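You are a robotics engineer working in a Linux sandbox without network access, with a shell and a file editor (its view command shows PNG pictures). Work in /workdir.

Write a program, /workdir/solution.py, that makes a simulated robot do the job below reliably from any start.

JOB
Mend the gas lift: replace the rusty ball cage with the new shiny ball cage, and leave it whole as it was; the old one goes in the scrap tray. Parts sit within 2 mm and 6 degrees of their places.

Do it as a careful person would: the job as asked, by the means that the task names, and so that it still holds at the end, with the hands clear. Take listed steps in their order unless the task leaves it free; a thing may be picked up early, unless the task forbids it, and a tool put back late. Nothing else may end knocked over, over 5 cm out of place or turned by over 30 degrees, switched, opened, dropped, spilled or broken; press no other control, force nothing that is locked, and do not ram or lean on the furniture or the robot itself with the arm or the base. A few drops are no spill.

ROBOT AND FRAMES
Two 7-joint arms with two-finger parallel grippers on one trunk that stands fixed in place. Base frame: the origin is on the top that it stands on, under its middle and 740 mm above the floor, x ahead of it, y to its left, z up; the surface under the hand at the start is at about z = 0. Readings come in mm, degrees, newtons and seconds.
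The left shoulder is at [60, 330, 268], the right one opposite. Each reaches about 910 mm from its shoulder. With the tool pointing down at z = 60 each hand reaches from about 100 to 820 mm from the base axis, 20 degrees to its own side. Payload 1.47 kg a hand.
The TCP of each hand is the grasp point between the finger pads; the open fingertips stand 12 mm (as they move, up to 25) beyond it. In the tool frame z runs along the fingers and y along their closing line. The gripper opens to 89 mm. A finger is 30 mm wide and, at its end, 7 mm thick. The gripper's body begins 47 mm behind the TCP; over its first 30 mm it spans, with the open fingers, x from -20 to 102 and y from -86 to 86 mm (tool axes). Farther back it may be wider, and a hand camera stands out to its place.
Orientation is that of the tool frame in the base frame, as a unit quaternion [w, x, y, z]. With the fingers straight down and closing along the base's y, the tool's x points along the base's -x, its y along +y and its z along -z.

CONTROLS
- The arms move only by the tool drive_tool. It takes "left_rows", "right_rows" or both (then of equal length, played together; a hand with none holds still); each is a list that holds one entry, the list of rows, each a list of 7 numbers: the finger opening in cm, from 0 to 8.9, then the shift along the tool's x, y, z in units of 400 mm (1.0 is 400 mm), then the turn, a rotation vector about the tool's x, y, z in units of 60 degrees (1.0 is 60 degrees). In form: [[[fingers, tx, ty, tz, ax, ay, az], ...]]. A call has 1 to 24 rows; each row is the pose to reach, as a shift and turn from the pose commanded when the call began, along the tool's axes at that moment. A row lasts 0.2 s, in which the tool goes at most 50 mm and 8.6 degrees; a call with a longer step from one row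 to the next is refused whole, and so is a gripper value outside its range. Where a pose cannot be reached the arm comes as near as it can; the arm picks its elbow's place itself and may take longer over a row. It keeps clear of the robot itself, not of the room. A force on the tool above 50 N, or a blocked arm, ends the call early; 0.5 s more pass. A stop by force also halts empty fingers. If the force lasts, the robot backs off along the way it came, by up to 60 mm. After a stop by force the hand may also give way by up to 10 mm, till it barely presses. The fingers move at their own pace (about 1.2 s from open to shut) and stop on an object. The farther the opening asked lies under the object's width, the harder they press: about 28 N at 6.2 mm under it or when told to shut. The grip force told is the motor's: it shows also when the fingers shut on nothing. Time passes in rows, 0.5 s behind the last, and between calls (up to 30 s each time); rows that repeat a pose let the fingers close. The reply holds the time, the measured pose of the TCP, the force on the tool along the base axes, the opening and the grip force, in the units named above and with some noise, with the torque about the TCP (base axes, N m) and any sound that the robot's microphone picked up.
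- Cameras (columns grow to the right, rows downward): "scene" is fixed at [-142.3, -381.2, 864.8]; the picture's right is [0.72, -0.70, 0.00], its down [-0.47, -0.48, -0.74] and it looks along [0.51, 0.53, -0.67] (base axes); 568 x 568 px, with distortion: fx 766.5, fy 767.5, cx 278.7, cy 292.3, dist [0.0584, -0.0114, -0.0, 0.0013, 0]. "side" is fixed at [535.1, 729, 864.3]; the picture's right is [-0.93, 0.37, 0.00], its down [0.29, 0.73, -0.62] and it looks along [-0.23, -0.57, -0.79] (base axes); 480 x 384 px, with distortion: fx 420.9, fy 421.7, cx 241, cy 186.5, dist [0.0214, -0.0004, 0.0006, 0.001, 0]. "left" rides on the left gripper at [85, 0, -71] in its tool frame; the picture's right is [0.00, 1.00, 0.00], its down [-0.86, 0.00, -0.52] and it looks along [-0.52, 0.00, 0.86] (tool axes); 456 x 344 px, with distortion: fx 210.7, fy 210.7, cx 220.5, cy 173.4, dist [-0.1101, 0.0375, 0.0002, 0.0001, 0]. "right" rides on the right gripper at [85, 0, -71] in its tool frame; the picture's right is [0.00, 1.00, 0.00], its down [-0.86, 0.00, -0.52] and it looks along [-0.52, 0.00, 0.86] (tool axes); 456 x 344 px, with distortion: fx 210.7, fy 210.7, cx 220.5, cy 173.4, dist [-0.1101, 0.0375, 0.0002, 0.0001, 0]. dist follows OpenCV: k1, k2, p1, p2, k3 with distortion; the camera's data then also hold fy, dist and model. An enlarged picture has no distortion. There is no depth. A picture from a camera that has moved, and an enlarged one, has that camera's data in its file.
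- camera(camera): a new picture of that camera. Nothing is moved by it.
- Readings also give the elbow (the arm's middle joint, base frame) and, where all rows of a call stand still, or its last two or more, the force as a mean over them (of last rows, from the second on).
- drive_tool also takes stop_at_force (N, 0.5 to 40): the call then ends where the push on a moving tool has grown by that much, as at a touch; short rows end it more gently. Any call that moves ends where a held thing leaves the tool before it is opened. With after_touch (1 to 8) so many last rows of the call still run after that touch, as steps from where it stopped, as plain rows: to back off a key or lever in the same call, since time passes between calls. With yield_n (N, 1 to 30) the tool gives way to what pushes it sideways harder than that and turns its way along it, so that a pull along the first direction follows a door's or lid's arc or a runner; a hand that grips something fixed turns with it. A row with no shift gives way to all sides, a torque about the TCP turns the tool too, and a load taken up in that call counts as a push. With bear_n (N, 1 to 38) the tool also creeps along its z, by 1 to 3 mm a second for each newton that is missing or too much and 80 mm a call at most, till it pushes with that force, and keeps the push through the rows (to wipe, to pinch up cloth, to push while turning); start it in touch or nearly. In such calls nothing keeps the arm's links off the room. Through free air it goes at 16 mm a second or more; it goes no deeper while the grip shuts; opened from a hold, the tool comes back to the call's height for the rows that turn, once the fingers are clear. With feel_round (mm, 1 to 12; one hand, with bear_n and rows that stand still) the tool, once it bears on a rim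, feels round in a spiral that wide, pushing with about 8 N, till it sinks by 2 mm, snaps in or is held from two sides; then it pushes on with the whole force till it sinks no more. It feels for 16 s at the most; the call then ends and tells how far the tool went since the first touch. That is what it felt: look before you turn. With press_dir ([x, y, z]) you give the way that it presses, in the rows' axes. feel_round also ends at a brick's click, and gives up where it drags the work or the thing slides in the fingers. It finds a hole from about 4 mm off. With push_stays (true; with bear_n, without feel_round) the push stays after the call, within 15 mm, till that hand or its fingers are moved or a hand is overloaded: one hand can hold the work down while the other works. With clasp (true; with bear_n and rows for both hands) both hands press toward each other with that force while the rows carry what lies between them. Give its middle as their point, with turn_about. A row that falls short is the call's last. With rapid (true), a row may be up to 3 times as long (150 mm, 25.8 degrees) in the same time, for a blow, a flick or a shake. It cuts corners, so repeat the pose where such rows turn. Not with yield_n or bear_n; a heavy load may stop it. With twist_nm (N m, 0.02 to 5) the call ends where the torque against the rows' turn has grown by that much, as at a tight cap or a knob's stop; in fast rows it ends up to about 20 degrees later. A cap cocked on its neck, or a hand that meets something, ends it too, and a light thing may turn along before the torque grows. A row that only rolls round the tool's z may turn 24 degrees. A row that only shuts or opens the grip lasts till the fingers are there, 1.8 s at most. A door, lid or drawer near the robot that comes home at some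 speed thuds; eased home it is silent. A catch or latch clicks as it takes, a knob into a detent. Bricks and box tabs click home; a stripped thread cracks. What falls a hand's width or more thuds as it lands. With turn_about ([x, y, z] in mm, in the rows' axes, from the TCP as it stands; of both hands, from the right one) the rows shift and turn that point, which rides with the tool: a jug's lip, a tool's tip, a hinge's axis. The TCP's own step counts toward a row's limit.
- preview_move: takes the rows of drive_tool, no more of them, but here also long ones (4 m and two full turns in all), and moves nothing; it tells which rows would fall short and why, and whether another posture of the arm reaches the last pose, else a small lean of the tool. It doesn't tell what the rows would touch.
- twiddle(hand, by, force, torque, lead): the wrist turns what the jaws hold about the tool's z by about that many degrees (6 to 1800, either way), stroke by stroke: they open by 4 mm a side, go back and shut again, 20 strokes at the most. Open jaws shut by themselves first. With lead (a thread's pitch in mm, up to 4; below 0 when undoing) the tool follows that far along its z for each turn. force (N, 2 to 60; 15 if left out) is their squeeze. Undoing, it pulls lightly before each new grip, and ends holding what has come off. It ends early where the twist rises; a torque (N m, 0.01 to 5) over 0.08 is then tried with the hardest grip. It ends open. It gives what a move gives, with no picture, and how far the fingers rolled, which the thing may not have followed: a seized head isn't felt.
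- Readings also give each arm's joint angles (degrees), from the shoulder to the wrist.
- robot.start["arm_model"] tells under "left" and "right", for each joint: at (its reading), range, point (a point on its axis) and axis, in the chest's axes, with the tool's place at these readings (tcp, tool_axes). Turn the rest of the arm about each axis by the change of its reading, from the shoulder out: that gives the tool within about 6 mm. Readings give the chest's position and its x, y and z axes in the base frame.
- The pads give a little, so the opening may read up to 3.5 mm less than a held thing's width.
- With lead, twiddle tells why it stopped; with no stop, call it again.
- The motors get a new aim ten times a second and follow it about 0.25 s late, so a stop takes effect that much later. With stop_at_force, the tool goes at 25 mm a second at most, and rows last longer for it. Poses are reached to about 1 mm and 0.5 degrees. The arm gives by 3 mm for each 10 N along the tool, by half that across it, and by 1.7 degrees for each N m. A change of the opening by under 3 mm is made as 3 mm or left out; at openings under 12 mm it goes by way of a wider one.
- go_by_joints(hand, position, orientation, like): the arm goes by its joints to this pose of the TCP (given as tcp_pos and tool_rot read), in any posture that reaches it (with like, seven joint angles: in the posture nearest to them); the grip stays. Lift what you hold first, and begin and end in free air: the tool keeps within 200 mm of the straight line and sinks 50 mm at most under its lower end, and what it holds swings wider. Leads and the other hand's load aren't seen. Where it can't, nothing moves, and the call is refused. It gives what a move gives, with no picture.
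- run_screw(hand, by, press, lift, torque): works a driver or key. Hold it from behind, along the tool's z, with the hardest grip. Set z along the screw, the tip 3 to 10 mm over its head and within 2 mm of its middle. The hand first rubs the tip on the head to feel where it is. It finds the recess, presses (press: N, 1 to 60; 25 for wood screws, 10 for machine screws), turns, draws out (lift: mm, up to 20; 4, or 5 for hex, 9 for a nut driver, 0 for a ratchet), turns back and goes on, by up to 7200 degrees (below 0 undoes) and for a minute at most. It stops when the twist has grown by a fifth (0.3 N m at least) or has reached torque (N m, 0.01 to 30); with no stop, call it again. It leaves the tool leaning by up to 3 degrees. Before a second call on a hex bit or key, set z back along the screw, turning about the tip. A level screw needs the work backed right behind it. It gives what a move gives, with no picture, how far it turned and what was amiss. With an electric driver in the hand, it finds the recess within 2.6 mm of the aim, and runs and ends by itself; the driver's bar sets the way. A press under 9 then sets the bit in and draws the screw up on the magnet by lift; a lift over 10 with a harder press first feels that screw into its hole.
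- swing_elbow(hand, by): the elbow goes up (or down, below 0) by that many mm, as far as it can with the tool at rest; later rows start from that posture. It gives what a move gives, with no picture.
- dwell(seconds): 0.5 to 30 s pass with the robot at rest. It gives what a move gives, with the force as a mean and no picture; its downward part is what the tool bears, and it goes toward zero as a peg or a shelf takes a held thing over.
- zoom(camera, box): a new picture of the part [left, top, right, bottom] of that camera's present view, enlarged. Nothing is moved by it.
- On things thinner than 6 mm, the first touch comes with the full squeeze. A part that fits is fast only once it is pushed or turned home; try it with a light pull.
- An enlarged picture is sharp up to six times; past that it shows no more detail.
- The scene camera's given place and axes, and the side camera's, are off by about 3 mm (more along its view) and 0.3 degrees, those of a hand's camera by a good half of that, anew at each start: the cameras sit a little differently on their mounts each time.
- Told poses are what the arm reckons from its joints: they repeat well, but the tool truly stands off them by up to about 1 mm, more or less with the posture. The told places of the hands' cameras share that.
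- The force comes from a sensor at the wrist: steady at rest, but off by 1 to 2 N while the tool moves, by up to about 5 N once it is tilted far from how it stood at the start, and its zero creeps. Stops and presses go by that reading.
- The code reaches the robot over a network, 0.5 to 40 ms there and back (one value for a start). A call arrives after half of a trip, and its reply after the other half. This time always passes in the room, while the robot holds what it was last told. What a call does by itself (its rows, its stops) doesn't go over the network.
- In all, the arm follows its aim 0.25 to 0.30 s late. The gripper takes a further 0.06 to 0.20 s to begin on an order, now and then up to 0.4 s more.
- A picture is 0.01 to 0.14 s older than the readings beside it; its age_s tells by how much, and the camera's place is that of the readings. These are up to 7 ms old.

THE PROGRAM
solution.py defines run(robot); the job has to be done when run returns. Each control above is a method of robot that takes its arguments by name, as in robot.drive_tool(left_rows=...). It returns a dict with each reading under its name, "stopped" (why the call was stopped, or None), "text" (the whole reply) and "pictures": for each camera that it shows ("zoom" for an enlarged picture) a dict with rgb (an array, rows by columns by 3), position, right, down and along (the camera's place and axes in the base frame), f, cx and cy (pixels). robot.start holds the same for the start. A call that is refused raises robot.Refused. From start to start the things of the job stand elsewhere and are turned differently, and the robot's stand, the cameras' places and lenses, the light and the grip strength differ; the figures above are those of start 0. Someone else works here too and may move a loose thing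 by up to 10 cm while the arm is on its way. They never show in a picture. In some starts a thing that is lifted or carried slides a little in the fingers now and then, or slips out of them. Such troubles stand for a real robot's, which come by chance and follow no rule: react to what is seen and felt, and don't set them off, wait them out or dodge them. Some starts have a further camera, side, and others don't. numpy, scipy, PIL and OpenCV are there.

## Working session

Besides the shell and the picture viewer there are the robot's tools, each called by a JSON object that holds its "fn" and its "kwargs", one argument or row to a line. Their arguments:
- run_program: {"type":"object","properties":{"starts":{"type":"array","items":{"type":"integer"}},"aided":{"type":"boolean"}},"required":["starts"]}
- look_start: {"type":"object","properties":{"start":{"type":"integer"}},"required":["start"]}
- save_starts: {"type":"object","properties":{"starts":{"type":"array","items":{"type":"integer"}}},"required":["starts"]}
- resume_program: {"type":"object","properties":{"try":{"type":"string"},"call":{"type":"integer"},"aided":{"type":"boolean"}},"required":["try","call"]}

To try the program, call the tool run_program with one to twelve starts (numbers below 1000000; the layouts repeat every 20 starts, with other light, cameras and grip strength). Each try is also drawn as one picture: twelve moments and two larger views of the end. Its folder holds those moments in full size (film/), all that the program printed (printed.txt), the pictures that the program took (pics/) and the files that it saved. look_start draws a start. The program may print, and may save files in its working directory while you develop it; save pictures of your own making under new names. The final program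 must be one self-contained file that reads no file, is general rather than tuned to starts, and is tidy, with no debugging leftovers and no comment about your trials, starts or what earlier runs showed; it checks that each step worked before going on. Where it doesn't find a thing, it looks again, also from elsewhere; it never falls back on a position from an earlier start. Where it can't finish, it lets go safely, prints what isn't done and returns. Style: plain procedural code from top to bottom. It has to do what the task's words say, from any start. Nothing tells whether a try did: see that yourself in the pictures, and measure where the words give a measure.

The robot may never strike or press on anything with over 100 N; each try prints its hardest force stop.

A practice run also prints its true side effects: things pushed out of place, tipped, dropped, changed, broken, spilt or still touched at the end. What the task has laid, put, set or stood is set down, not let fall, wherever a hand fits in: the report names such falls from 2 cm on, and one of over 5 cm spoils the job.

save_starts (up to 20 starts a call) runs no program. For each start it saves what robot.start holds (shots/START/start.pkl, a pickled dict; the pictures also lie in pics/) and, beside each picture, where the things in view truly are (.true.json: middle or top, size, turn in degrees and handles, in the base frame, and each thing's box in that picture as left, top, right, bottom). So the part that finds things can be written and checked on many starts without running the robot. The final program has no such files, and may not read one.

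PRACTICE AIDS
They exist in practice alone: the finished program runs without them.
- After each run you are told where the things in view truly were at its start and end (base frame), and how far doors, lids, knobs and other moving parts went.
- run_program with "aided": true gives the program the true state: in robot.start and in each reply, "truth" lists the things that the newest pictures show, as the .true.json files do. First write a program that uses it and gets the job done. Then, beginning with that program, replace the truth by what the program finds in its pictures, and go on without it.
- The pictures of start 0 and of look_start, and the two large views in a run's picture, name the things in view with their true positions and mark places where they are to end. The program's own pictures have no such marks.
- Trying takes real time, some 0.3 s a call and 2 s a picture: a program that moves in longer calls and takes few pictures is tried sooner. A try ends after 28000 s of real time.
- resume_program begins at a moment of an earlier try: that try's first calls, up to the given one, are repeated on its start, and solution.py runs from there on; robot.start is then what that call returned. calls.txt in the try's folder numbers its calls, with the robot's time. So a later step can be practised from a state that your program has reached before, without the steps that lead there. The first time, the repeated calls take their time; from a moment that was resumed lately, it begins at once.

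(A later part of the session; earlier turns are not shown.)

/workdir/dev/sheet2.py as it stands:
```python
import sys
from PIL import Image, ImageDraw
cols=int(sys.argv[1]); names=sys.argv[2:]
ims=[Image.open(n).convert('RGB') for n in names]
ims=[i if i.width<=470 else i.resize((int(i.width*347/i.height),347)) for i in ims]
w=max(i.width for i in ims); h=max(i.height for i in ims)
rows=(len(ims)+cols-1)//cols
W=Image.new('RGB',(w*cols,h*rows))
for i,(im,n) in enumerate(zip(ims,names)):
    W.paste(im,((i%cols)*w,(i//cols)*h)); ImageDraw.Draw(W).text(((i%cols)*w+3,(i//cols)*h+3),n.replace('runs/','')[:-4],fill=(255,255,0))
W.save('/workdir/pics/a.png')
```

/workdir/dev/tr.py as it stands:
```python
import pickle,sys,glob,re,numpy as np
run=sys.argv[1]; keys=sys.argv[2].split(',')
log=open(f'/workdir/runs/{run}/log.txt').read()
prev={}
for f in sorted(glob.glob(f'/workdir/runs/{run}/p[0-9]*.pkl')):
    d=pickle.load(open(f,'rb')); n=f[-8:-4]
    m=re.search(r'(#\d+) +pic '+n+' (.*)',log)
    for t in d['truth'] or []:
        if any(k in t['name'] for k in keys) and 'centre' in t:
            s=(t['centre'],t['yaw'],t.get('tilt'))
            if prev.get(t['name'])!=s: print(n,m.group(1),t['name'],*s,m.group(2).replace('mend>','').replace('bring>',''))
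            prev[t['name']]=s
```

```bash
cd /workdir; for d in runs/052_*; do echo $d $(grep -h CAL $d/log.txt); done; grep -n "washer\|AGAIN\|DRAG\|PUT" runs/052_start220/log.txt | cut -c1-200; echo; grep -n "washer\|AGAIN\|DRAG\|PUT" runs/052_start219/log.txt | cut -c1-200; python dev/tr.py 052_start220 "end washer,lift tube" | head -80
```

```text
runs/052_start15 CAL [174.71 202.31 169.3 ] [ 0. 0. -0.11]
runs/052_start207 CAL [373.63 46.44 169.5 ] [0. 0. 2.41]
runs/052_start212 CAL [375.22 98.49 169. ] [ 0. 0. -0.07]
runs/052_start213 CAL [374.75 101.06 168.5 ] [ 0. 0. -1.61]
runs/052_start214 CAL [376. 48.88 169.5 ] [0. 0. 1.15]
runs/052_start215 CAL [177.21 200.98 169. ] [0. 0. 0.39]
runs/052_start216 CAL [325.99 147.98 169.6 ] [0. 0. 0.51]
runs/052_start217 CAL [373.19 -1.03 169.1 ] [0. 0. 0.2]
runs/052_start218 CAL [324.9 47.27 169.2 ] [ 0. 0. -2.36]
runs/052_start219 CAL [274.23 199.91 169.2 ] [ 0. 0. -1.64]
runs/052_start220 CAL [376.2 148.82 169.6 ] [0. 0. 1.33]
runs/052_start221 CAL [374.61 102.17 169.2 ] [0. 0. 0.25]
65:   PUT cap [450.   80.   17.8] [450.2   79.88  17.07]
94:   PUT tube [240.  200.  124.8] [239.8  199.47 124.32]
117:   PUT cap [450.2   79.88  17.07] [450.19  79.52  17.18]
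130:   PUT upper race [450.19  79.52  19.68] [450.28  80.04  19.76]
164:   PUT rusty cage [ 429.85 -164.9     8.7 ] [ 429.68 -165.02    8.55]
169:   PUT lower race [376.33 149.75 157.1 ] [376.31 149.5  157.1 ]
197:   PUT shiny cage [376.33 149.75 162.  ] [376.66 150.07 161.98]
225:   PUT upper race [376.33 149.75 165.6 ] [376.44 149.9  165.76]
249:#211   pic p042 attempt>mount>bring>thread>start_tube>washer_offset
250:   FIT p042 end washer guess=[376.09 150.58 319.53] got=[378.51 155.16 319.53] axis=[0. 0. 1.] sharp=0.99 col=0.96
251:   washer off [2.42 4.59 0.  ] spin 0.06712728692032055
269:   FIT p045 end washer guess=[250.08  80.61 127.55] got=[251.81  85.01 128.34] axis=[0. 0. 1.] sharp=1.00 col=1.00
272:   FIT p046 end washer guess=[251.81  85.01 128.34] got=[251.77  85.11 128.24] axis=[0. 0. 1.] sharp=1.00 col=1.00
279:AGAIN the fingers missed the end washer
284:   FIT p047 end washer guess=[251.77  85.11 128.24] got=[252.25  89.3  128.17] axis=[0. 0. 1.] sharp=1.00 col=1.00
287:   FIT p048 end washer guess=[252.25  89.3  128.17] got=[252.3   89.15 128.19] axis=[0. 0. 1.] sharp=1.00 col=1.00
294:AGAIN the fingers missed the end washer
299:   FIT p049 end washer guess=[252.3   89.15 128.19] got=[253.81  88.56 128.24] axis=[0. 0. 1.] sharp=0.11 col=0.39
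300:   FIT p049 end washer guess=[252.95  89.15 135.04] got=[252.36  87.46 133.64] axis=[-0.48  0.85  0.22] sharp=0.18 col=0.33
303:   FIT p050 end washer guess=[252.3   89.15 128.19] got=[253.53 101.13 128.23] axis=[0. 0. 1.] sharp=0.99 col=1.00
306:   FIT p051 end washer guess=[253.53 101.13 128.23] got=[253.78 101.47 128.37] axis=[0. 0. 1.] sharp=1.00 col=1.00
313:AGAIN the fingers missed the end washer
318:   FIT p052 end washer guess=[253.78 101.47 128.37] got=[256.73 107.02 131.75] axis=[0. 0. 1.] sharp=0.17 col=0.01
319:   FIT p052 end washer guess=[254.43 101.47 135.22] got=[259.11 106.84 134.69] axis=[0.41 0.18 0.89] sharp=0.28 col=0.03
322:   FIT p053 end washer guess=[253.78 101.47 128.37] got=[273.31 106.31 124.51] axis=[0. 0. 1.] sharp=0.40 col=0.02
323:   FIT p053 end washer guess=[254.43 101.47 135.22] got=[285.04 106.98 107.46] axis=[0.35 0.16 0.92] sharp=0.50 col=0.04
326:   FIT p054 end washer guess=[253.78 101.47 128.37] got=[271.36  99.42 140.68] axis=[0. 0. 1.] sharp=0.22 col=0.02
327:   FIT p054 end washer guess=[254.43 101.47 135.22] got=[257.74  87.18 142.39] axis=[0.78 0.07 0.62] sharp=0.38 col=0.00
331:   FIT p056 end washer guess=[ 440.  -164.     2.8] got=[ 438.32 -166.91  -10.44] axis=[0. 0. 1.] sharp=0.55 col=0.00
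332:   FIT p056 end washer guess=[ 440.65 -164.      9.65] got=[ 436.41 -165.94   -6.61] axis=[ 0.27 -0.29  0.92] sharp=0.76 col=0.00
334:   FIT p057 end washer guess=[458.  316.    2.8] got=[428.47 280.28  36.55] axis=[0. 0. 1.] sharp=0.28 col=0.15
335:   FIT p057 end washer guess=[458.65 316.     9.65] got=[449.44 308.06  10.7 ] axis=[-0.92 -0.03  0.38] sharp=0.32 col=0.06
337:   FIT p058 end washer guess=[442.  288.    2.8] got=[423.78 247.91  46.  ] axis=[0. 0. 1.] sharp=0.61 col=0.84
338:   FIT p058 end washer guess=[442.65 288.     9.65] got=[432.76 264.85  26.03] axis=[-0.19 -0.35  0.92] sharp=0.59 col=0.74
340:   FIT p059 end washer guess=[402.  230.    2.8] got=[414.86 247.86 -11.19] axis=[0. 0. 1.] sharp=0.32 col=0.16
341:   FIT p059 end washer guess=[402.65 230.     9.65] got=[401.81 223.94  24.32] axis=[ 0.45 -0.02  0.89] sharp=0.31 col=0.16
343:   FIT p060 end washer guess=[452.   72.    2.8] got=[457.01  78.61   3.77] axis=[0. 0. 1.] sharp=0.33 col=0.00
344:   FIT p060 end washer guess=[452.65  72.     9.65] got=[447.05  77.42  11.8 ] axis=[0.24 0.44 0.87] sharp=0.50 col=0.01
346:   FIT p061 end washer guess=[322.   66.    2.8] got=[313.67  64.9    3.99] axis=[0. 0. 1.] sharp=0.11 col=0.00
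347:   FIT p061 end washer guess=[322.65  66.     9.65] got=[335.74  71.06  40.  ] axis=[-0.03 -0.93 -0.38] sharp=0.74 col=0.00
351:   FIT p062 end washer guess=[423.78 247.91  46.  ] got=[414.02 262.89  39.17] axis=[0. 0. 1.] sharp=0.13 col=0.03
352:   FIT p062 end washer guess=[424.43 247.91  52.86] got=[402.1  263.06  65.38] axis=[0.39 0.2  0.9 ] sharp=0.16 col=0.02
357:   FIT p064 end washer guess=[262.  154.    2.8] got=[263.18 155.78   2.21] axis=[0. 0. 1.] sharp=1.00 col=1.00
361:   FIT p065 end washer guess=[263.18 155.78   2.21] got=[262.22 155.55   2.66] axis=[0. 0. 1.] sharp=1.00 col=1.00
364:   FIT p066 end washer guess=[262.22 155.55   2.66] got=[262.21 155.62   3.05] axis=[0. 0. 1.] sharp=1.00 col=1.00
371:   DRAG end washer [262.21 155.62   3.05] [0. 0. 1.] from [257.12 155.96  30.22] to [255.9 162.4  29.5] z [-0.22 -0.26 -0.94]
373:AGAIN the end washer lay in a tight place
380:   FIT p067 end washer guess=[261.   162.05   3.05] got=[261.04 161.66   2.83] axis=[0. 0. 1.] sharp=0.99 col=1.00
387:   DRAG end washer [261.04 161.66   2.83] [0. 0. 1.] from [255.48 162.35  29.9 ] to [251.8 172.   29.6] z [-0.2  -0.28 -0.94]
389:AGAIN the end washer lay in a tight place
395:   FIT p068 end washer guess=[257.36 171.31   2.83] got=[257.1  172.32   3.12] axis=[0. 0. 1.] sharp=1.00 col=1.00
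404:   FIT p069 end washer guess=[256.6  171.72  25.22] got=[258.18 172.5   24.41] axis=[-0.01  0.01  1.  ] sharp=0.94 col=0.90
405:   hang end washer [ 0.02 -1.13 21.78] -> [-0.76  0.46 22.59] axis [ 0.01 -0.   -1.  ]
412:   PUT cap [450.19  79.52  17.18] [450.6   80.35  16.82]
415:   FIT p071 end washer guess=[450.32  80.7   50.21] got=[450.67  80.4   49.95] axis=[-0.01 -0.    1.  ] sharp=0.91 col=0.88
416:   hang end washer [-0.76  0.46 22.59] -> [-1.15  0.21 22.85] axis [ 0.01 -0.   -1.  ]
424:   FIT p072 end washer guess=[450.6   80.35  19.82] got=[449.85  80.47  20.95] axis=[0. 0. 1.] sharp=1.00 col=1.00
425:   PUT end washer [450.6   80.35  19.82] [449.85  80.47  20.95]
426:AGAIN the washer had shifted on the tube
454:#387   pic p076 attempt>mount>bring>thread>start_tube>washer_offset
455:   FIT p076 end washer guess=[376.3  150.2  319.37] got=[372.56 150.58 319.37] axis=[0. 0. 1.] sharp=0.43 col=0.00
456:   washer off [-3.74  0.38  0.  ] spin 0.0679753652895938
465:   PUT tube [376.33 149.75 169.6 ] [376.64 149.86 168.97]
469:   FIT p078 end washer guess=[449.85  80.47  20.95] got=[449.97  80.72  20.8 ] axis=[0. 0. 1.] sharp=1.00 col=1.00
477:   FIT p079 end washer guess=[449.37  80.82  44.8 ] got=[449.61  80.62  43.96] axis=[-0.01  0.    1.  ] sharp=0.91 col=0.84
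478:   hang end washer [-0.04  0.11 18.9 ] -> [-0.3  -0.06 19.74] axis [ 0. -0. -1.]
483:   FIT p080 end washer guess=[375.21 149.62 213.76] got=[375.32 149.78 213.73] axis=[-0.02  0.    1.  ] sharp=0.87 col=0.95
484:   hang end washer [-0.3  -0.06 19.74] -> [-0.4   0.12 19.78] axis [ 0.01 -0.   -1.  ]
493:   FIT p081 end washer guess=[376.33 149.75 172.6 ] got=[376.11 150.03 173.02] axis=[0. 0. 1.] sharp=0.85 col=0.94
494:   PUT end washer [376.33 149.75 172.6 ] [376.11 150.03 173.02]
527:   PUT cap [376.33 149.75 191.8 ] [376.59 149.98 191.37]

66:   PUT cap [290.  100.   17.4] [289.08 100.25  16.84]
95:   PUT tube [ 400.  -120.   124.4] [ 400.13 -120.08  123.79]
125:   PUT cap [289.08 100.25  16.84] [288.96 100.23  17.01]
138:   PUT upper race [288.96 100.23  19.51] [287.99 100.42  19.72]
156:AGAIN the rusty cage did not come free
173:AGAIN the rusty cage did not come free
209:   PUT rusty cage [269.96 -64.57   8.3 ] [268.2  -64.11   8.39]
214:   PUT lower race [274.21 199.8  156.7 ] [274.36 199.6  156.93]
243:   PUT shiny cage [274.21 199.8  161.6 ] [274.54 199.57 161.78]
278:   PUT upper race [274.21 199.8  165.2 ] [274.67 199.73 165.42]
315:#245   pic p046 attempt>mount>bring>thread>start_tube>washer_offset
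316:   FIT p046 end washer guess=[274.31 199.94 319.66] got=[269.52 204.9  319.66] axis=[0. 0. 1.] sharp=0.69 col=1.00
317:   washer off [-4.79  4.97  0.  ] spin 0.06768058330718851
335:   FIT p049 end washer guess=[ 426.96 -119.86  127.42] got=[ 423.75 -115.08  128.65] axis=[0. 0. 1.] sharp=1.00 col=1.00
338:   FIT p050 end washer guess=[ 423.75 -115.08  128.65] got=[ 423.78 -115.12  128.62] axis=[0. 0. 1.] sharp=1.00 col=1.00
347:   FIT p051 end washer guess=[ 423.44 -116.16  150.43] got=[ 424.26 -115.76  149.96] axis=[-0.  0.  1.] sharp=0.94 col=0.96
348:   hang end washer [ 0.73 -0.38 21.28] -> [-0.04  0.13 21.74] axis [ 0.01 -0.   -1.  ]
355:   PUT cap [288.96 100.23  17.01] [289.09 100.59  17.01]
358:   FIT p053 end washer guess=[288.87 100.22  50.26] got=[289.21 100.07  49.83] axis=[-0. -0.  1.] sharp=0.93 col=0.92
359:   hang end washer [-0.04  0.13 21.74] -> [-0.4   0.01 22.17] axis [ 0.01 -0.   -1.  ]
367:   FIT p054 end washer guess=[289.09 100.59  20.01] got=[288.31 100.28  21.33] axis=[0. 0. 1.] sharp=1.00 col=1.00
368:   PUT end washer [289.09 100.59  20.01] [288.31 100.28  21.33]
369:AGAIN the washer had shifted on the tube
394:#313   pic p058 attempt>mount>bring>thread>start_tube>washer_offset
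395:   FIT p058 end washer guess=[273.62 199.44 319.  ] got=[270.8  200.08 319.  ] axis=[0. 0. 1.] sharp=0.43 col=0.00
396:   washer off [-2.82  0.64  0.  ] spin 0.0670212891952362
405:   PUT tube [274.21 199.8  169.2 ] [274.16 200.29 168.73]
409:   FIT p060 end washer guess=[288.31 100.28  21.33] got=[288.12 100.63  21.06] axis=[0. 0. 1.] sharp=1.00 col=1.00
417:   FIT p061 end washer guess=[288.22 100.03  45.36] got=[288.89 100.26  43.88] axis=[-0.01  0.    1.  ] sharp=0.91 col=0.96
418:   hang end washer [-0.4  -0.39 18.74] -> [-1.02 -0.08 20.22] axis [ 0.01  0.   -1.  ]
423:   FIT p062 end washer guess=[272.99 199.76 213.28] got=[273.34 199.59 213.14] axis=[-0.02  0.    1.  ] sharp=0.83 col=0.98
424:   hang end washer [-1.02 -0.08 20.22] -> [-1.39 -0.21 20.37] axis [ 0.02  0.   -1.  ]
433:   FIT p063 end washer guess=[274.21 199.8  172.2 ] got=[273.82 199.63 173.24] axis=[0. 0. 1.] sharp=0.85 col=0.93
434:   PUT end washer [274.21 199.8  172.2 ] [273.82 199.63 173.24]
467:   PUT cap [274.21 199.8  191.4 ] [274.53 199.9  191.25]
p001 #5 lift tube [375.0, 150.0, 107.0] -90.0 0 attempt>prepare>explore>survey
p001 #5 end washer [375.0, 150.0, 171.0] -90.0 0 attempt>prepare>explore>survey
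p015 #70 lift tube [375.0, 149.0, 277.0] -89.0 0 attempt>take>check_hold
p015 #70 end washer [375.0, 149.0, 341.0] -89.0 0 attempt>take>check_hold
p016 #76 lift tube [238.0, 200.0, 94.0] -89.0 0 attempt>park>set_down>check_hold
p016 #76 end washer [238.0, 200.0, 158.0] -89.0 0 attempt>park>set_down>check_hold
p017 #84 lift tube [238.0, 199.0, 63.0] -89.0 0 attempt>lies_at>inspect>hover
p017 #84 end washer [238.0, 200.0, 127.0] -89.0 0 attempt>lies_at>inspect>hover
p040 #203 lift tube [238.0, 200.0, 87.0] -89.0 0 attempt>mount>take>check_hold
p040 #203 end washer [240.0, 205.0, 151.0] -82.0 0 attempt>mount>take>check_hold
p041 #207 lift tube [374.0, 149.0, 273.0] -89.0 0 attempt>mount>thread>check_hold
p041 #207 end washer [376.0, 154.0, 337.0] -82.0 0 attempt>mount>thread>check_hold
p042 #211 lift tube [375.0, 150.0, 254.0] -89.0 0 attempt>mount>thread>start_tube>washer_offset
p042 #211 end washer [377.0, 155.0, 318.0] -82.0 0 attempt>mount>thread>start_tube>washer_offset
p043 #218 lift tube [248.0, 80.0, 92.0] -89.0 0 attempt>mount>thread>start_tube>park>set_down>check_hold
p043 #218 end washer [250.0, 85.0, 156.0] -82.0 0 attempt>mount>thread>start_tube>park>set_down>check_hold
p044 #226 lift tube [249.0, 81.0, 63.0] -89.0 0 attempt>mount>thread>start_tube>locate>inspect>hover
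p044 #226 end washer [251.0, 85.0, 127.0] -82.0 0 attempt>mount>thread>start_tube>locate>inspect>hover
p047 #244 end washer [251.0, 89.0, 127.0] -82.0 0 attempt>mount>thread>start_tube>attempt>locate>inspect>hover
p049 #259 lift tube [249.0, 81.0, 63.0] -88.0 0 attempt>mount>thread>start_tube>attempt>locate>inspect>hover
p049 #259 end washer [253.0, 101.0, 127.0] -82.0 0 attempt>mount>thread>start_tube>attempt>locate>inspect>hover
p052 #277 lift tube [249.0, 79.0, 62.0] -88.0 0 attempt>mount>thread>start_tube>attempt>locate>inspect>hover
p052 #277 end washer [261.0, 156.0, 2.0] -80.0 0 attempt>mount>thread>start_tube>attempt>locate>inspect>hover
p067 #323 end washer [260.0, 162.0, 2.0] -79.0 0 attempt>mount>thread>start_tube>attempt>locate>inspect>hover
p068 #337 end washer [256.0, 172.0, 2.0] -81.0 0 attempt>mount>thread>start_tube>attempt>locate>inspect>hover
p069 #346 end washer [257.0, 173.0, 24.0] -82.0 0 attempt>mount>thread>start_tube>attempt>take>check_hold
p070 #351 end washer [450.0, 80.0, 65.0] -52.0 0 attempt>mount>thread>start_tube>attempt>park>lies_at>inspect>hover
p071 #354 end washer [449.0, 81.0, 49.0] -52.0 0 attempt>mount>thread>start_tube>attempt>park>set_down>check_hold
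p072 #362 end washer [449.0, 81.0, 19.0] -52.0 0 attempt>mount>thread>start_tube>attempt>lies_at>inspect>hover
p074 #379 lift tube [249.0, 79.0, 86.0] -88.0 0 attempt>mount>take>check_hold
p075 #383 lift tube [374.0, 150.0, 274.0] -88.0 0 attempt>mount>thread>check_hold
p076 #387 lift tube [375.0, 150.0, 255.0] -88.0 0 attempt>mount>thread>start_tube>washer_offset
p077 #394 lift tube [375.0, 150.0, 107.0] -88.0 0 attempt>mount>lies_at>inspect>hover
p079 #406 end washer [448.0, 81.0, 43.0] -52.0 0 attempt>mount>take>check_hold
p080 #410 end washer [374.0, 150.0, 213.0] -52.0 0 attempt>mount>thread>check_hold
p081 #418 end washer [375.0, 150.0, 171.0] -52.0 0 attempt>mount>lies_at>inspect>hover
```

```bash
cd /workdir; sed -n 225,316p runs/052_start220/log.txt | cut -c1-220; python dev/sheet2.py 4 runs/052_start220/f039.png runs/052_start220/f040.png runs/052_start220/f044.png runs/052_start220/f045.png runs/052_start220/f046.png runs/052_start220/f047.png runs/052_start220/f048.png runs/052_start220/f051.png
```

```text
   PUT upper race [376.33 149.75 165.6 ] [376.44 149.9  165.76]
#192 [204.9] attempt>mount>bring>locate>inspect>hover>fly>drive r p=[239.7, 199.8, 220.3] ypr=[-7.6 -0.2  0.2] F=[-0.4, -0.2, 0.0] g=59.6/0.0 J=[ 43  20  33  96 -12  67 -93]
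#193 [206.0] attempt>mount>bring>locate>inspect>hover>fly>drive r p=[240.1, 199.2, 183.5] ypr=[-7.6 -0.1  0.2] F=[-0.2, 0.1, -0.1] g=59.6/0.0 J=[ 43  22  33 100 -14  62 -92]
#194   pic p039 attempt>mount>bring>locate>inspect>hover
   FIT p039 tube guess=[239.8  199.47 124.32] got=[239.97 199.4  124.28] axis=[0. 0. 1.] sharp=0.94 col=1.00
#196 [207.0] attempt>mount>bring>take>grip>set_fingers>drive r p=[240.1, 199.3, 183.9] ypr=[-7.6 -0.1  0.2] F=[-0.2, -0.1, -0.1] g=59.6/0.0 J=[ 43  22  33 100 -14  62 -92]
#197 [208.1] attempt>mount>bring>take>grip>fly>drive r p=[240.0, 199.7, 153.0] ypr=[-7.6 -0.1  0.2] F=[-0.2, 0.0, -0.1] g=59.6/0.1 J=[ 43  24  32 102 -15  58 -91]
#198 [210.3] attempt>mount>bring>take>grip>lower>move_z>drive r p=[240.4, 199.8, 122.8] ypr=[-7.6 -0.1  0.2] F=[-0.3, 0.0, 0.0] g=59.6/0.0 J=[ 44  27  31 104 -17  54 -90]
#199 [212.0] attempt>mount>bring>take>grip>lower>move_z>drive r p=[240.2, 200.1, 116.9] ypr=[-7.6 -0.1  0.2] F=[-0.1, 0.1, 0.0] g=59.6/0.0 J=[ 44  27  31 104 -17  53 -90]
#200 [212.9] attempt>mount>bring>take>grip>trim>drive r p=[240.2, 200.2, 117.0] ypr=[-7.6 -0.1  0.2] F=[-0.1, -0.1, 0.0] g=59.6/0.0 J=[ 44  27  31 104 -17  53 -90]
#201 [214.8] attempt>mount>bring>take>grip>set_fingers>drive r p=[240.2, 200.0, 117.0] ypr=[-7.6 -0.1  0.4] F=[-0.2, -0.5, 0.2] g=49.2/25.5 J=[ 44  27  31 104 -17  53 -90]
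#202 [216.5] attempt>mount>bring>take>move_z>drive r p=[239.7, 199.8, 141.3] ypr=[-7.6 -0.1  0.2] F=[-0.3, 0.0, -3.0] g=49.2/25.9 J=[ 43  25  32 103 -16  56 -91]
#203   pic p040 attempt>mount>bring>take>check_hold
   FIT p040 tube guess=[239.47 199.22 148.58] got=[239.54 199.93 148.91] axis=[0. 0. 1.] sharp=0.84 col=0.72
   hang tube [ 0.14 -0.58 -7.29] -> [ 0.16  0.14 -7.61] axis [-0.    0.01 -1.  ]
#204 [219.0] attempt>mount>bring>thread>fly>drive r p=[239.1, 199.0, 333.9] ypr=[-7.6 -0.1  0.2] F=[-0.3, -0.1, -3.1] g=49.2/26.0 J=[ 44  19  36  78 -11  86 -94]
#205 [220.7] attempt>mount>bring>thread>fly>drive r p=[376.0, 148.6, 334.1] ypr=[-7.6 -0.1  0.2] F=[-0.4, 0.0, -3.0] g=49.2/26.0 J=[  34   22   31   73  -12   87 -109]
#206 [221.6] attempt>mount>bring>thread>fly>drive r p=[376.2, 149.0, 327.6] ypr=[-7.6 -0.1  0.2] F=[-0.2, -0.1, -3.0] g=49.2/26.1 J=[  33   22   31   75  -12   86 -109]
#207   pic p041 attempt>mount>bring>thread>check_hold
   FIT p041 tube guess=[376.04 149.13 335.21] got=[375.39 149.38 335.43] axis=[-0.  0.  1.] sharp=0.77 col=0.71
   hang tube [ 0.16  0.14 -7.61] -> [ 0.84  0.3  -7.83] axis [ 0.    0.01 -1.  ]
#208 [222.8] attempt>mount>bring>thread>drive r p=[376.7, 148.6, 308.6] ypr=[-7.6 -0.1  0.2] F=[-0.1, -0.1, -2.9] g=49.2/25.7 J=[  32   22   31   79  -11   82 -109]
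#209 [223.8] attempt>mount>bring>thread>trim>drive r p=[376.3, 149.7, 308.5] ypr=[-7.6 -0.1  0.2] F=[-0.2, -0.3, -3.0] g=49.2/25.7 J=[  33   22   31   78  -11   82 -109]
#210 [224.7] attempt>mount>bring>thread>trim>drive r p=[376.9, 150.2, 308.7] ypr=[-7.6 -0.1  0.2] F=[0.0, -0.2, -3.0] g=49.2/25.5 J=[  33   22   31   78  -12   83 -109]
#211   pic p042 attempt>mount>bring>thread>start_tube>washer_offset
   FIT p042 end washer guess=[376.09 150.58 319.53] got=[378.51 155.16 319.53] axis=[0. 0. 1.] sharp=0.99 col=0.96
   washer off [2.42 4.59 0.  ] spin 0.06712728692032055
#212 [226.7] attempt>mount>bring>thread>start_tube>move_z>drive r p=[377.3, 149.5, 328.4] ypr=[-7.6 -0.1  0.2] F=[-0.1, 0.0, -3.0] g=49.2/25.4 J=[  33   23   31   74  -12   86 -109]
#215 [227.8] attempt>mount>bring>thread>start_tube>park>set_down>fly>drive r p=[377.3, 149.7, 333.3] ypr=[-7.6 -0.1  0.2] F=[-0.1, -0.1, -3.3] g=49.2/25.3 J=[  34   23   31   73  -12   87 -109]
#216 [229.5] attempt>mount>bring>thread>start_tube>park>set_down>fly>drive r p=[250.5, 79.4, 333.1] ypr=[-7.6 -0.1  0.2] F=[0.2, 0.0, -3.0] g=49.2/25.6 J=[  29   -7   34  106    4   80 -110]
#217 [231.6] attempt>mount>bring>thread>start_tube>park>set_down>fly>drive r p=[249.9, 80.1, 146.2] ypr=[-7.6 -0.2  0.2] F=[-0.3, -0.1, -3.0] g=49.2/25.7 J=[  30    3   35  128   -2   49 -105]
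#218   pic p043 attempt>mount>bring>thread>start_tube>park>set_down>check_hold
   FIT p043 tube guess=[249.07  80.48 154.03] got=[250.09  80.22 153.99] axis=[0. 0. 1.] sharp=0.78 col=0.75
   hang tube [ 0.84  0.3  -7.83] -> [-0.21  0.18 -7.79] axis [-0.01  0.01 -1.  ]
#219 [233.3] attempt>mount>bring>thread>start_tube>park>set_down>drive r p=[250.2, 80.1, 128.1] ypr=[-7.6 -0.1  0.2] F=[-0.1, -0.1, -3.0] g=49.2/25.8 J=[  31    5   35  130   -4   46 -104]
#220 [234.5] attempt>mount>bring>thread>start_tube>park>set_down>lower>move_z>drive r p=[250.2, 80.4, 121.5] ypr=[-7.6 -0.1  0.2] F=[-0.1, 0.1, -3.1] g=49.2/25.4 J=[  31    6   35  130   -5   45 -104]
#221 [236.2] attempt>mount>bring>thread>start_tube>park>set_down>lower>move_z>drive r p=[250.1, 80.2, 116.8] ypr=[-7.6 -0.1  0.2] F=[-0.3, -0.2, -2.4] g=49.2/25.5 J=[  31    7   35  130   -6   44 -103] STOP stopped in ro
#222 [237.3] attempt>mount>bring>thread>start_tube>park>set_down>let_go>set_fingers>drive r p=[250.2, 80.3, 116.8] ypr=[-7.6 -0.1  0.2] F=[-0.1, 0.0, -0.1] g=59.2/0.0 J=[  31    7   35  130   -6   44 -103]
#223 [238.7] attempt>mount>bring>thread>start_tube>park>set_down>let_go>move_z>drive r p=[250.4, 80.5, 157.2] ypr=[-7.6 -0.1  0.2] F=[-0.3, -0.1, -0.3] g=59.2/0.0 J=[  30    2   35  127   -2   51 -106]
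#225 [239.7] attempt>mount>bring>thread>start_tube>locate>inspect>hover>fly>drive r p=[249.9, 79.8, 184.7] ypr=[-7.6 -0.1  0.1] F=[-0.3, 0.0, -0.3] g=59.2/0.1 J=[  30   -1   35  125    0   55 -108]
#226   pic p044 attempt>mount>bring>thread>start_tube>locate>inspect>hover
   FIT p044 tube guess=[250.   80.  124.8] got=[250.08  80.61 124.55] axis=[0. 0. 1.] sharp=1.00 col=0.81
#228 [240.9] attempt>mount>bring>thread>start_tube>attempt>bring>locate>inspect>hover>fly>drive r p=[249.9, 81.4, 187.7] ypr=[-7.6  0.   0.1] F=[-0.4, 0.0, -0.2] g=40.0/0.0 J=[  30   -1   35  124    0   56 -108]
#229   pic p045 attempt>mount>bring>thread>start_tube>attempt>bring>locate>inspect>hover
   FIT p045 end washer guess=[250.08  80.61 127.55] got=[251.81  85.01 128.34] axis=[0. 0. 1.] sharp=1.00 col=1.00
#231 [242.1] attempt>mount>bring>thread>start_tube>attempt>bring>locate>inspect>hover>fly>drive r p=[251.9, 85.0, 188.4] ypr=[-7.6  0.   0. ] F=[-0.1, 0.0, -0.3] g=40.0/0.1 J=[  30    0   35  124    0   56 -107]
#232   pic p046 attempt>mount>bring>thread>start_tube>attempt>bring>locate>inspect>hover
   FIT p046 end washer guess=[251.81  85.01 128.34] got=[251.77  85.11 128.24] axis=[0. 0. 1.] sharp=1.00 col=1.00
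#234 [243.1] attempt>mount>bring>thread>start_tube>attempt>bring>take>grip>set_fingers>drive r p=[252.0, 85.0, 188.6] ypr=[-7.6  0.   0.1] F=[-0.2, 0.0, -0.4] g=40.0/0.0 J=[  30    0   35  124    0   56 -107]
#235 [244.1] attempt>mount>bring>thread>start_tube>attempt>bring>take>grip>fly>drive r p=[251.2, 86.2, 178.9] ypr=[-7.6  0.   0. ] F=[-0.1, 0.0, -0.3] g=40.0/0.1 J=[  30    1   35  124   -1   55 -106]
#236 [246.0] attempt>mount>bring>thread>start_tube>attempt>bring>take>grip>lower>move_z>drive r p=[251.5, 85.4, 153.4] ypr=[-7.6  0.   0.1] F=[-0.1, -0.1, -0.1] g=40.0/0.0 J=[  30    4   35  127   -3   50 -105]
#237 [247.7] attempt>mount>bring>thread>start_tube>attempt>bring>take>grip>lower>move_z>drive r p=[251.7, 85.6, 149.2] ypr=[-7.6  0.   0. ] F=[-0.2, -0.5, 0.3] g=40.0/0.1 J=[  30    4   35  127   -3   50 -105] STOP stopp
#238 [248.6] attempt>mount>bring>thread>start_tube>attempt>bring>take>grip>move_z>drive r p=[251.7, 85.7, 149.2] ypr=[-7.6  0.   0. ] F=[-0.4, -0.5, 2.2] g=40.4/0.3 J=[  30    4   35  127   -3   50 -105]
#239 [250.4] attempt>mount>bring>thread>start_tube>attempt>bring>take>grip>set_fingers>drive r p=[252.8, 87.5, 154.4] ypr=[-7.6 -0.2  0.4] F=[-0.6, -1.8, 11.5] g=0.0/19.7 J=[  30    4   35  126   -3   50 -105]
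AGAIN the fingers missed the end washer
#240 [252.1] attempt>mount>bring>thread>start_tube>attempt>let_go>set_fingers>drive r p=[252.7, 87.4, 153.9] ypr=[-7.6 -0.1  0.4] F=[-0.1, -0.1, -0.1] g=10.0/0.0 J=[  30    4   35  126   -3   50 -105]
#241 [253.4] attempt>mount>bring>thread>start_tube>attempt>let_go>move_z>drive r p=[251.5, 85.8, 187.5] ypr=[-7.6 -0.1  0.4] F=[-0.2, 0.0, -0.3] g=10.0/0.1 J=[  30    0   35  124    0   56 -107]
#243 [254.3] attempt>mount>bring>thread>start_tube>attempt>bring>locate>inspect>hover>fly>drive r p=[252.0, 85.0, 188.4] ypr=[-7.6 -0.1  0.4] F=[-0.1, 0.0, -0.3] g=40.0/0.0 J=[  30    0   35  124    0   56 -107]
#244   pic p047 attempt>mount>bring>thread>start_tube>attempt>bring>locate>inspect>hover
   FIT p047 end washer guess=[251.77  85.11 128.24] got=[252.25  89.3  128.17] axis=[0. 0. 1.] sharp=1.00 col=1.00
#246 [255.6] attempt>mount>bring>thread>start_tube>attempt>bring>locate>inspect>hover>fly>drive r p=[251.7, 89.0, 188.3] ypr=[-7.6 -0.1  0.4] F=[-0.2, -0.1, -0.2] g=40.0/0.1 J=[  30    1   35  123   -1   56 -107]
#247   pic p048 attempt>mount>bring>thread>start_tube>attempt>bring>locate>inspect>hover
   FIT p048 end washer guess=[252.25  89.3  128.17] got=[252.3   89.15 128.19] axis=[0. 0. 1.] sharp=1.00 col=1.00
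#249 [256.6] attempt>mount>bring>thread>start_tube>attempt>bring>take>grip>set_fingers>drive r p=[251.8, 88.8, 188.2] ypr=[-7.6 -0.1  0.4] F=[-0.2, -0.1, -0.2] g=40.0/0.1 J=[  30    1   35  123    0   56 -107]
#250 [257.5] attempt>mount>bring>thread>start_tube>attempt>bring>take>grip>fly>drive r p=[251.9, 89.2, 179.3] ypr=[-7.6 -0.1  0.4] F=[-0.2, -0.2, 0.0] g=40.0/0.0 J=[  30    2   35  124   -1   54 -106]
#251 [259.4] attempt>mount>bring>thread>start_tube>attempt>bring>take>grip>lower>move_z>drive r p=[252.1, 89.4, 153.4] ypr=[-7.6 -0.1  0.4] F=[-0.2, -0.2, 0.0] g=40.0/0.1 J=[  30    4   35  126   -3   50 -105]
#252 [261.3] attempt>mount>bring>thread>start_tube>attempt>bring>take>grip>lower>move_z>drive r p=[252.2, 89.6, 149.2] ypr=[-7.6 -0.1  0.2] F=[-0.1, -0.3, 0.4] g=40.0/0.1 J=[  31    5   35  126   -4   50 -104] STOP stopp
#253 [262.2] attempt>mount>bring>thread>start_tube>attempt>bring>take>grip>move_z>drive r p=[252.2, 89.7, 149.1] ypr=[-7.6 -0.1  0.2] F=[-0.3, -0.4, 2.4] g=40.0/0.5 J=[  31    5   35  126   -4   50 -104]
#254 [263.9] attempt>mount>bring>thread>start_tube>attempt>bring>take>grip>set_fingers>drive r p=[253.3, 91.3, 153.9] ypr=[-7.6 -0.3  0.5] F=[-0.6, -1.6, 10.3] g=0.0/20.1 J=[  30    4   35  126   -4   50 -104]
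AGAIN the fingers missed the end washer
#255 [265.6] attempt>mount>bring>thread>start_tube>attempt>let_go>set_fingers>drive r p=[253.3, 91.2, 153.7] ypr=[-7.6 -0.2  0.5] F=[-0.2, -0.1, -0.2] g=10.0/0.1 J=[  30    4   35  126   -4   50 -104]
#256 [266.9] attempt>mount>bring>thread>start_tube>attempt>let_go>move_z>drive r p=[251.6, 89.8, 187.8] ypr=[-7.6 -0.3  0.5] F=[-0.3, -0.1, -0.3] g=10.0/0.1 J=[  30    1   36  123   -1   56 -106]
#258 [267.9] attempt>mount>bring>thread>start_tube>attempt>bring>locate>inspect>hover>fly>drive r p=[252.5, 88.9, 187.6] ypr=[-7.6  0.1  0.2] F=[-0.2, -0.1, -0.3] g=40.0/0.0 J=[  30    1   35  123    0   56 -107]
#259   pic p049 attempt>mount>bring>thread>start_tube>attempt>bring>locate>inspect>hover
   FIT p049 end washer guess=[252.3   89.15 128.19] got=[253.81  88.56 128.24] axis=[0. 0. 1.] sharp=0.11 col=0.39
   FIT p049 end washer guess=[252.95  89.15 135.04] got=[252.36  87.46 133.64] axis=[-0.48  0.85  0.22] sharp=0.18 col=0.33
#261 [269.6] attempt>mount>bring>thread>start_tube>attempt>bring>locate>inspect>hover>fly>drive r p=[252.5, 89.2, 218.9] ypr=[-7.6  0.1  0.2] F=[0.0, -0.2, -0.1] g=40.0/0.0 J=[  30   -1   35  120    1   61 -108]
#262   pic p050 attempt>mount>bring>thread>start_tube>attempt>bring>locate>inspect>hover
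   FIT p050 end washer guess=[252.3   89.15 128.19] got=[253.53 101.13 128.23] axis=[0. 0. 1.] sharp=0.99 col=1.00
#264 [271.1] attempt>mount>bring>thread>start_tube>attempt>bring>locate>inspect>hover>fly>drive r p=[253.4, 100.7, 188.1] ypr=[-7.6  0.1  0.2] F=[-0.1, -0.1, -0.2] g=40.0/0.1 J=[  31    4   36  120   -2   57 -105]
#265   pic p051 attempt>mount>bring>thread>start_tube>attempt>bring>locate>inspect>hover
   FIT p051 end washer guess=[253.53 101.13 128.23] got=[253.78 101.47 128.37] axis=[0. 0. 1.] sharp=1.00 col=1.00
#267 [272.1] attempt>mount>bring>thread>start_tube>attempt>bring>take>grip>set_fingers>drive r p=[253.3, 100.8, 188.2] ypr=[-7.6  0.1  0.2] F=[-0.2, -0.1, -0.2] g=40.0/0.0 J=[  31    4   36  120   -2   56 -105]
#268 [273.0] attempt>mount>bring>thread>start_tube>attempt>bring>take>grip>fly>drive r p=[253.4, 101.4, 179.6] ypr=[-7.6  0.1  0.2] F=[-0.1, -0.2, -0.2] g=40.0/0.0 J=[  31    4   36  121   -3   55 -104]
#269 [275.0] attempt>mount>bring>thread>start_tube>attempt>bring>take>grip>lower>move_z>drive r p=[253.8, 101.5, 153.8] ypr=[-7.6  0.1  0.2] F=[-0.1, -0.2, -0.2] g=40.0/0.1 J=[  31    7   36  123   -5   51 -103]
#270 [276.7] attempt>mount>bring>thread>start_tube>attempt>bring>take>grip>lower>move_z>drive r p=[253.9, 101.8, 149.1] ypr=[-7.6  0.1  0.1] F=[-0.1, -0.2, 0.0] g=40.0/0.3 J=[  31    7   35  123   -5   51 -103] STOP stop
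#271 [277.7] attempt>mount>bring>thread>start_tube>attempt>bring>take>grip>move_z>drive r p=[253.9, 102.0, 149.1] ypr=[-7.6  0.1  0.1] F=[-0.3, -0.2, 2.3] g=40.0/0.1 J=[  31    8   35  123   -6   51 -103]
#272 [279.2] attempt>mount>bring>thread>start_tube>attempt>bring>take>grip>set_fingers>drive r p=[254.5, 102.6, 150.9] ypr=[-7.6  0.1  0.2] F=[-0.1, -0.7, 5.3] g=0.0/20.6 J=[  31    7   35  123   -5   51 -103] >> heard: 
AGAIN the fingers missed the end washer
#273 [280.7] attempt>mount>bring>thread>start_tube>attempt>let_go>set_fingers>drive r p=[254.5, 102.4, 150.2] ypr=[-7.6  0.1  0.1] F=[-0.1, -0.1, -0.2] g=10.0/0.0 J=[  31    8   35  123   -6   51 -103]
#274 [282.1] attempt>mount>bring>thread>start_tube>attempt>let_go>move_z>drive r p=[254.4, 101.5, 187.4] ypr=[-7.6  0.1  0.1] F=[-0.1, -0.1, -0.2] g=10.0/0.0 J=[  30    4   36  120   -2   57 -105]
#276 [283.0] attempt>mount>bring>thread>start_tube>attempt>bring>locate>inspect>hover>fly>drive r p=[254.3, 101.6, 188.6] ypr=[-7.6  0.1  0.1] F=[-0.1, 0.0, -0.2] g=40.0/0.0 J=[  30    4   36  120   -2   57 -105]
```

View /workdir/pics/a.png

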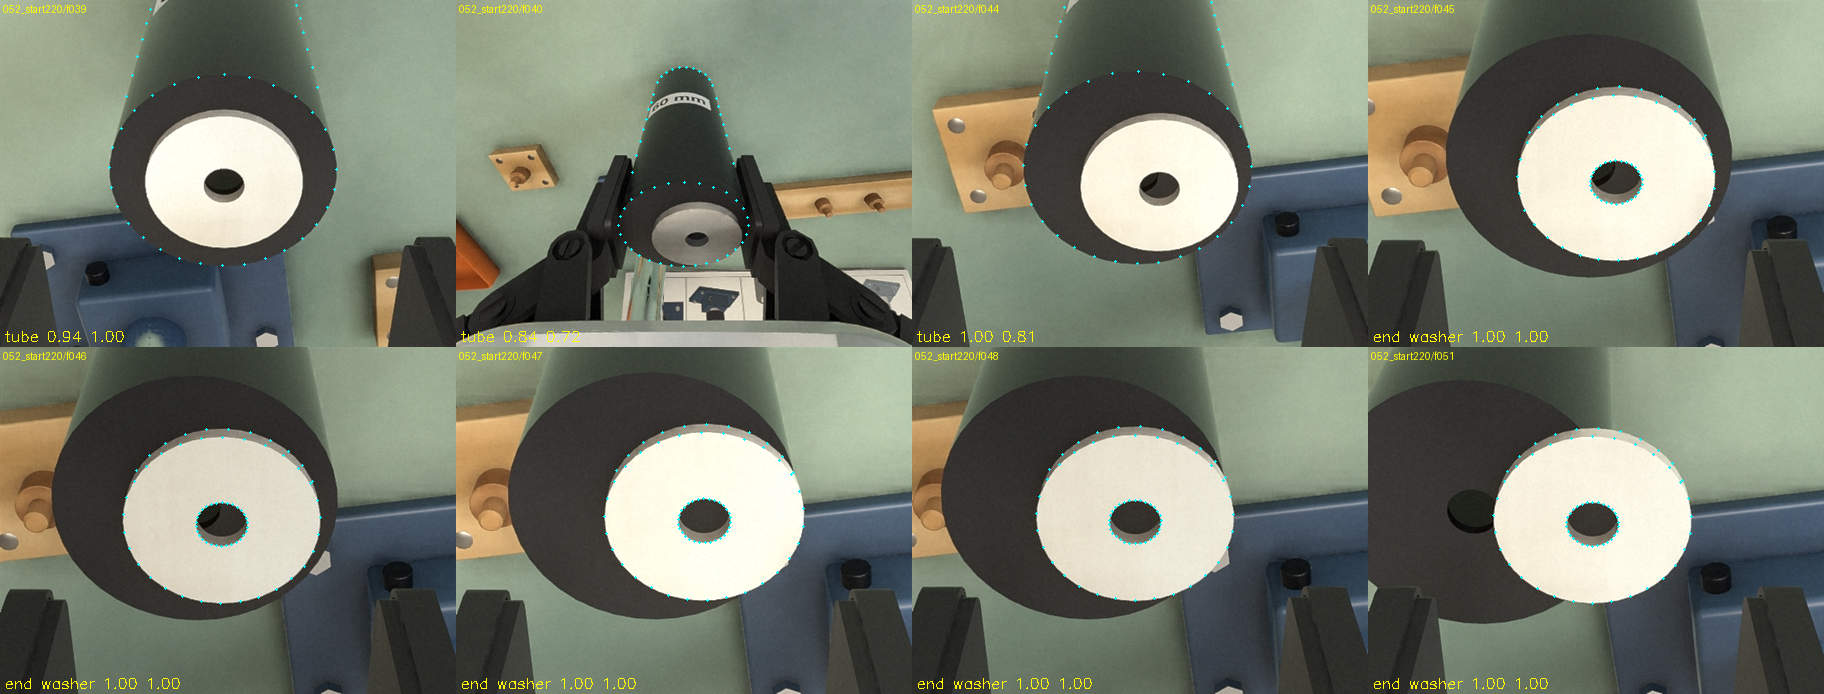

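```bash
cd /workdir; cp -r src dev/src_v7; cat dev/hooks.py | head -70; cat dev/x8.py | head -60
```

```text
# ---------------------------------------------------------------- dev hooks
import pickle as _pk, traceback as _tb, time as _time
from PIL import Image as _Im
np.set_printoptions(precision=2, suppress=True, linewidth=220)
_LOG = open('log.txt', 'w')
_N = [0]
def log(*a):
    print(*a, file=_LOG, flush=True)
def _stack():
    return '>'.join(f.name for f in _tb.extract_stack() if f.filename.endswith('solution.py') and not f.name.startswith('_') and f.name not in ('run', 'call', 'move', 'look', '<module>', '<lambda>', '<listcomp>'))
class _Proxy:
    def __init__(s, r): s._r = r; s.start = r.start; s.Refused = r.Refused; s.last = r.start; s.n = 0
    def __getattr__(s, name):
        fn = getattr(s._r, name)
        def call(**kw):
            try: r = fn(**kw)
            except s._r.Refused as e:
                log('REFUSED', name, str(e)[:300]); raise
            s.n += 1
            if 'right_tcp_pos' in r: s.last = r
            if name in ('camera', 'zoom'):
                _N[0] += 1
                p = r['pictures']['zoom' if name == 'zoom' else kw['camera']]
                nm = f'p{_N[0]:03d}'
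                _Im.fromarray(p['rgb']).save(nm + '.png')
                _pk.dump({'pic': {k: v for k, v in p.items() if k != 'rgb'}, 'truth': r.get('truth'), 'bias': getattr(st, 'bias', None), 'last': {k: v for k, v in s.last.items() if k not in ('pictures', 'arm_model')}}, open(nm + '.pkl', 'wb'))
                log(f'#{s.n}   pic {nm} {_stack()}')
            elif name == 'preview_move':
                if 'every row is in reach' not in r['text']: log(f'#{s.n}   preview', r['text'][:200].replace('\n', ' '))
            else:
                h = kw.get('hand') or ('left' if 'left_rows' in kw else 'right')
                w, x, y, z = r[h + '_tool_rot']
                e = Rotation.from_matrix(Rotation.from_quat([x, y, z, w]).as_matrix() @ np.diag([-1., 1, -1])).as_euler('ZYX', degrees=True)
                extra = ' | '.join(l[:160] for l in r['text'].split('\n') if l.strip() and not l.startswith(('left', 'right', 'chest', 'clock', 'head', 'stopped in')))
                log(f"#{s.n} [{r['clock']:.1f}] {_stack()} {h[0]} p={r[h+'_tcp_pos']} ypr={e.round(1)} F={r[h+'_contact_force']} g={r[h+'_finger_gap']}/{r[h+'_gripper_force']} J={np.round(r[h+'_joint angles']).astype(int)}" + (f" STOP {r['stopped'][:90]}" if r['stopped'] else '') + (' >> ' + extra if extra else ''))
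            return r
        return call
_run = run
def run(robot):
    try: _run(_Proxy(robot))
    except Exception:
        log(_tb.format_exc()); print(_tb.format_exc()[-600:])
_M = [0]
def note(pic, part, guess, place, axis, sharp, coloured):
    log(f'   FIT p{_N[0]:03d} {part.name} guess={guess} got={place} axis={axis} sharp={sharp:.2f} col={coloured:.2f}')
    im = np.ascontiguousarray(pic['rgb']).copy()
    pts = project(pic, place + outline(part, pic['position'] - place, axis)[0])
    for u, v in pts[::2]: cv2.circle(im, (int(round(u)), int(round(v))), 1, (0, 255, 255), -1)
    cv2.putText(im, f'{part.name} {sharp:.2f} {coloured:.2f}', (4, im.shape[0] - 6), 0, .5, (255, 255, 0), 1)
    _M[0] += 1
    _Im.fromarray(im).save(f'f{_N[0]:03d}.png')
    _pk.dump(dict(part=part.name, guess=guess, place=place, axis=axis, position=pic['position'], balance=st.balance), open(f'f{_N[0]:03d}.pkl', 'wb'))
def dump(name, a):
    _Im.fromarray(np.clip(np.sqrt(a / 270) * 255, 0, 255).astype(np.uint8)).save(name + '.png')

# experiment: pinch the race off the table with several presses and yaws
import traceback as _tb
_mode = [1.0, 0]
_move_z = move_z
def move_z(z, **how):
    f = _tb.extract_stack()[-2]
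    if f.name == 'grip' and abs(st.aim[2] - 1 - z) < 1e-6:
        if _mode[0] == 'bear':
            return drive([np.zeros(6)] * 3, bear_n=1.5)
        return _move_z(st.aim[2] - _mode[0], **how)
    return _move_z(z, **how)
def _trial():
    rng = np.random.default_rng(int(st.robot.start['pictures']['right']['rgb'].sum()))
    yaw0 = st.yaw
    spot = np.r_[st.lift[0] + 115, st.lift[1] - 60, st.table]
    locate(RACE); take(RACE); lies_at(RACE, set_down(RACE, spot))
    for n in range(24):
        _mode[0] = (0.0, -0.6, -1.1)[n % 3]
        st.yaw = yaw0 + 15 * rng.integers(-3, 2)
        if st.yaw > bearing(spot) - 10: st.yaw -= 90
        locate(RACE)
        g = f = z = None
        try:
            grip(RACE)
            g, f, z = st.reading['right_finger_gap'], st.reading['right_contact_force'][2], st.reading['right_tcp_pos'][2]
            move_z(st.aim[2] + 24, step=5, stop_at_force=15)
            move_z(st.aim[2] + 10); move_z(st.aim[2] - 10)
            log('TRIAL', _mode[0], 'ok', g, f, z)
            p = resting_point(spot, st.rot)
            move(p + 8 * UP); lower(p[2] - 6, soft=12); _move_z(st.aim[2] + 1.5); let_go()
        except Again as e:
            log('TRIAL', _mode[0], 'FAIL', g, f, z)
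            let_go()
    st.yaw = yaw0
STEPS[3:] = [("trial", _trial)]
```

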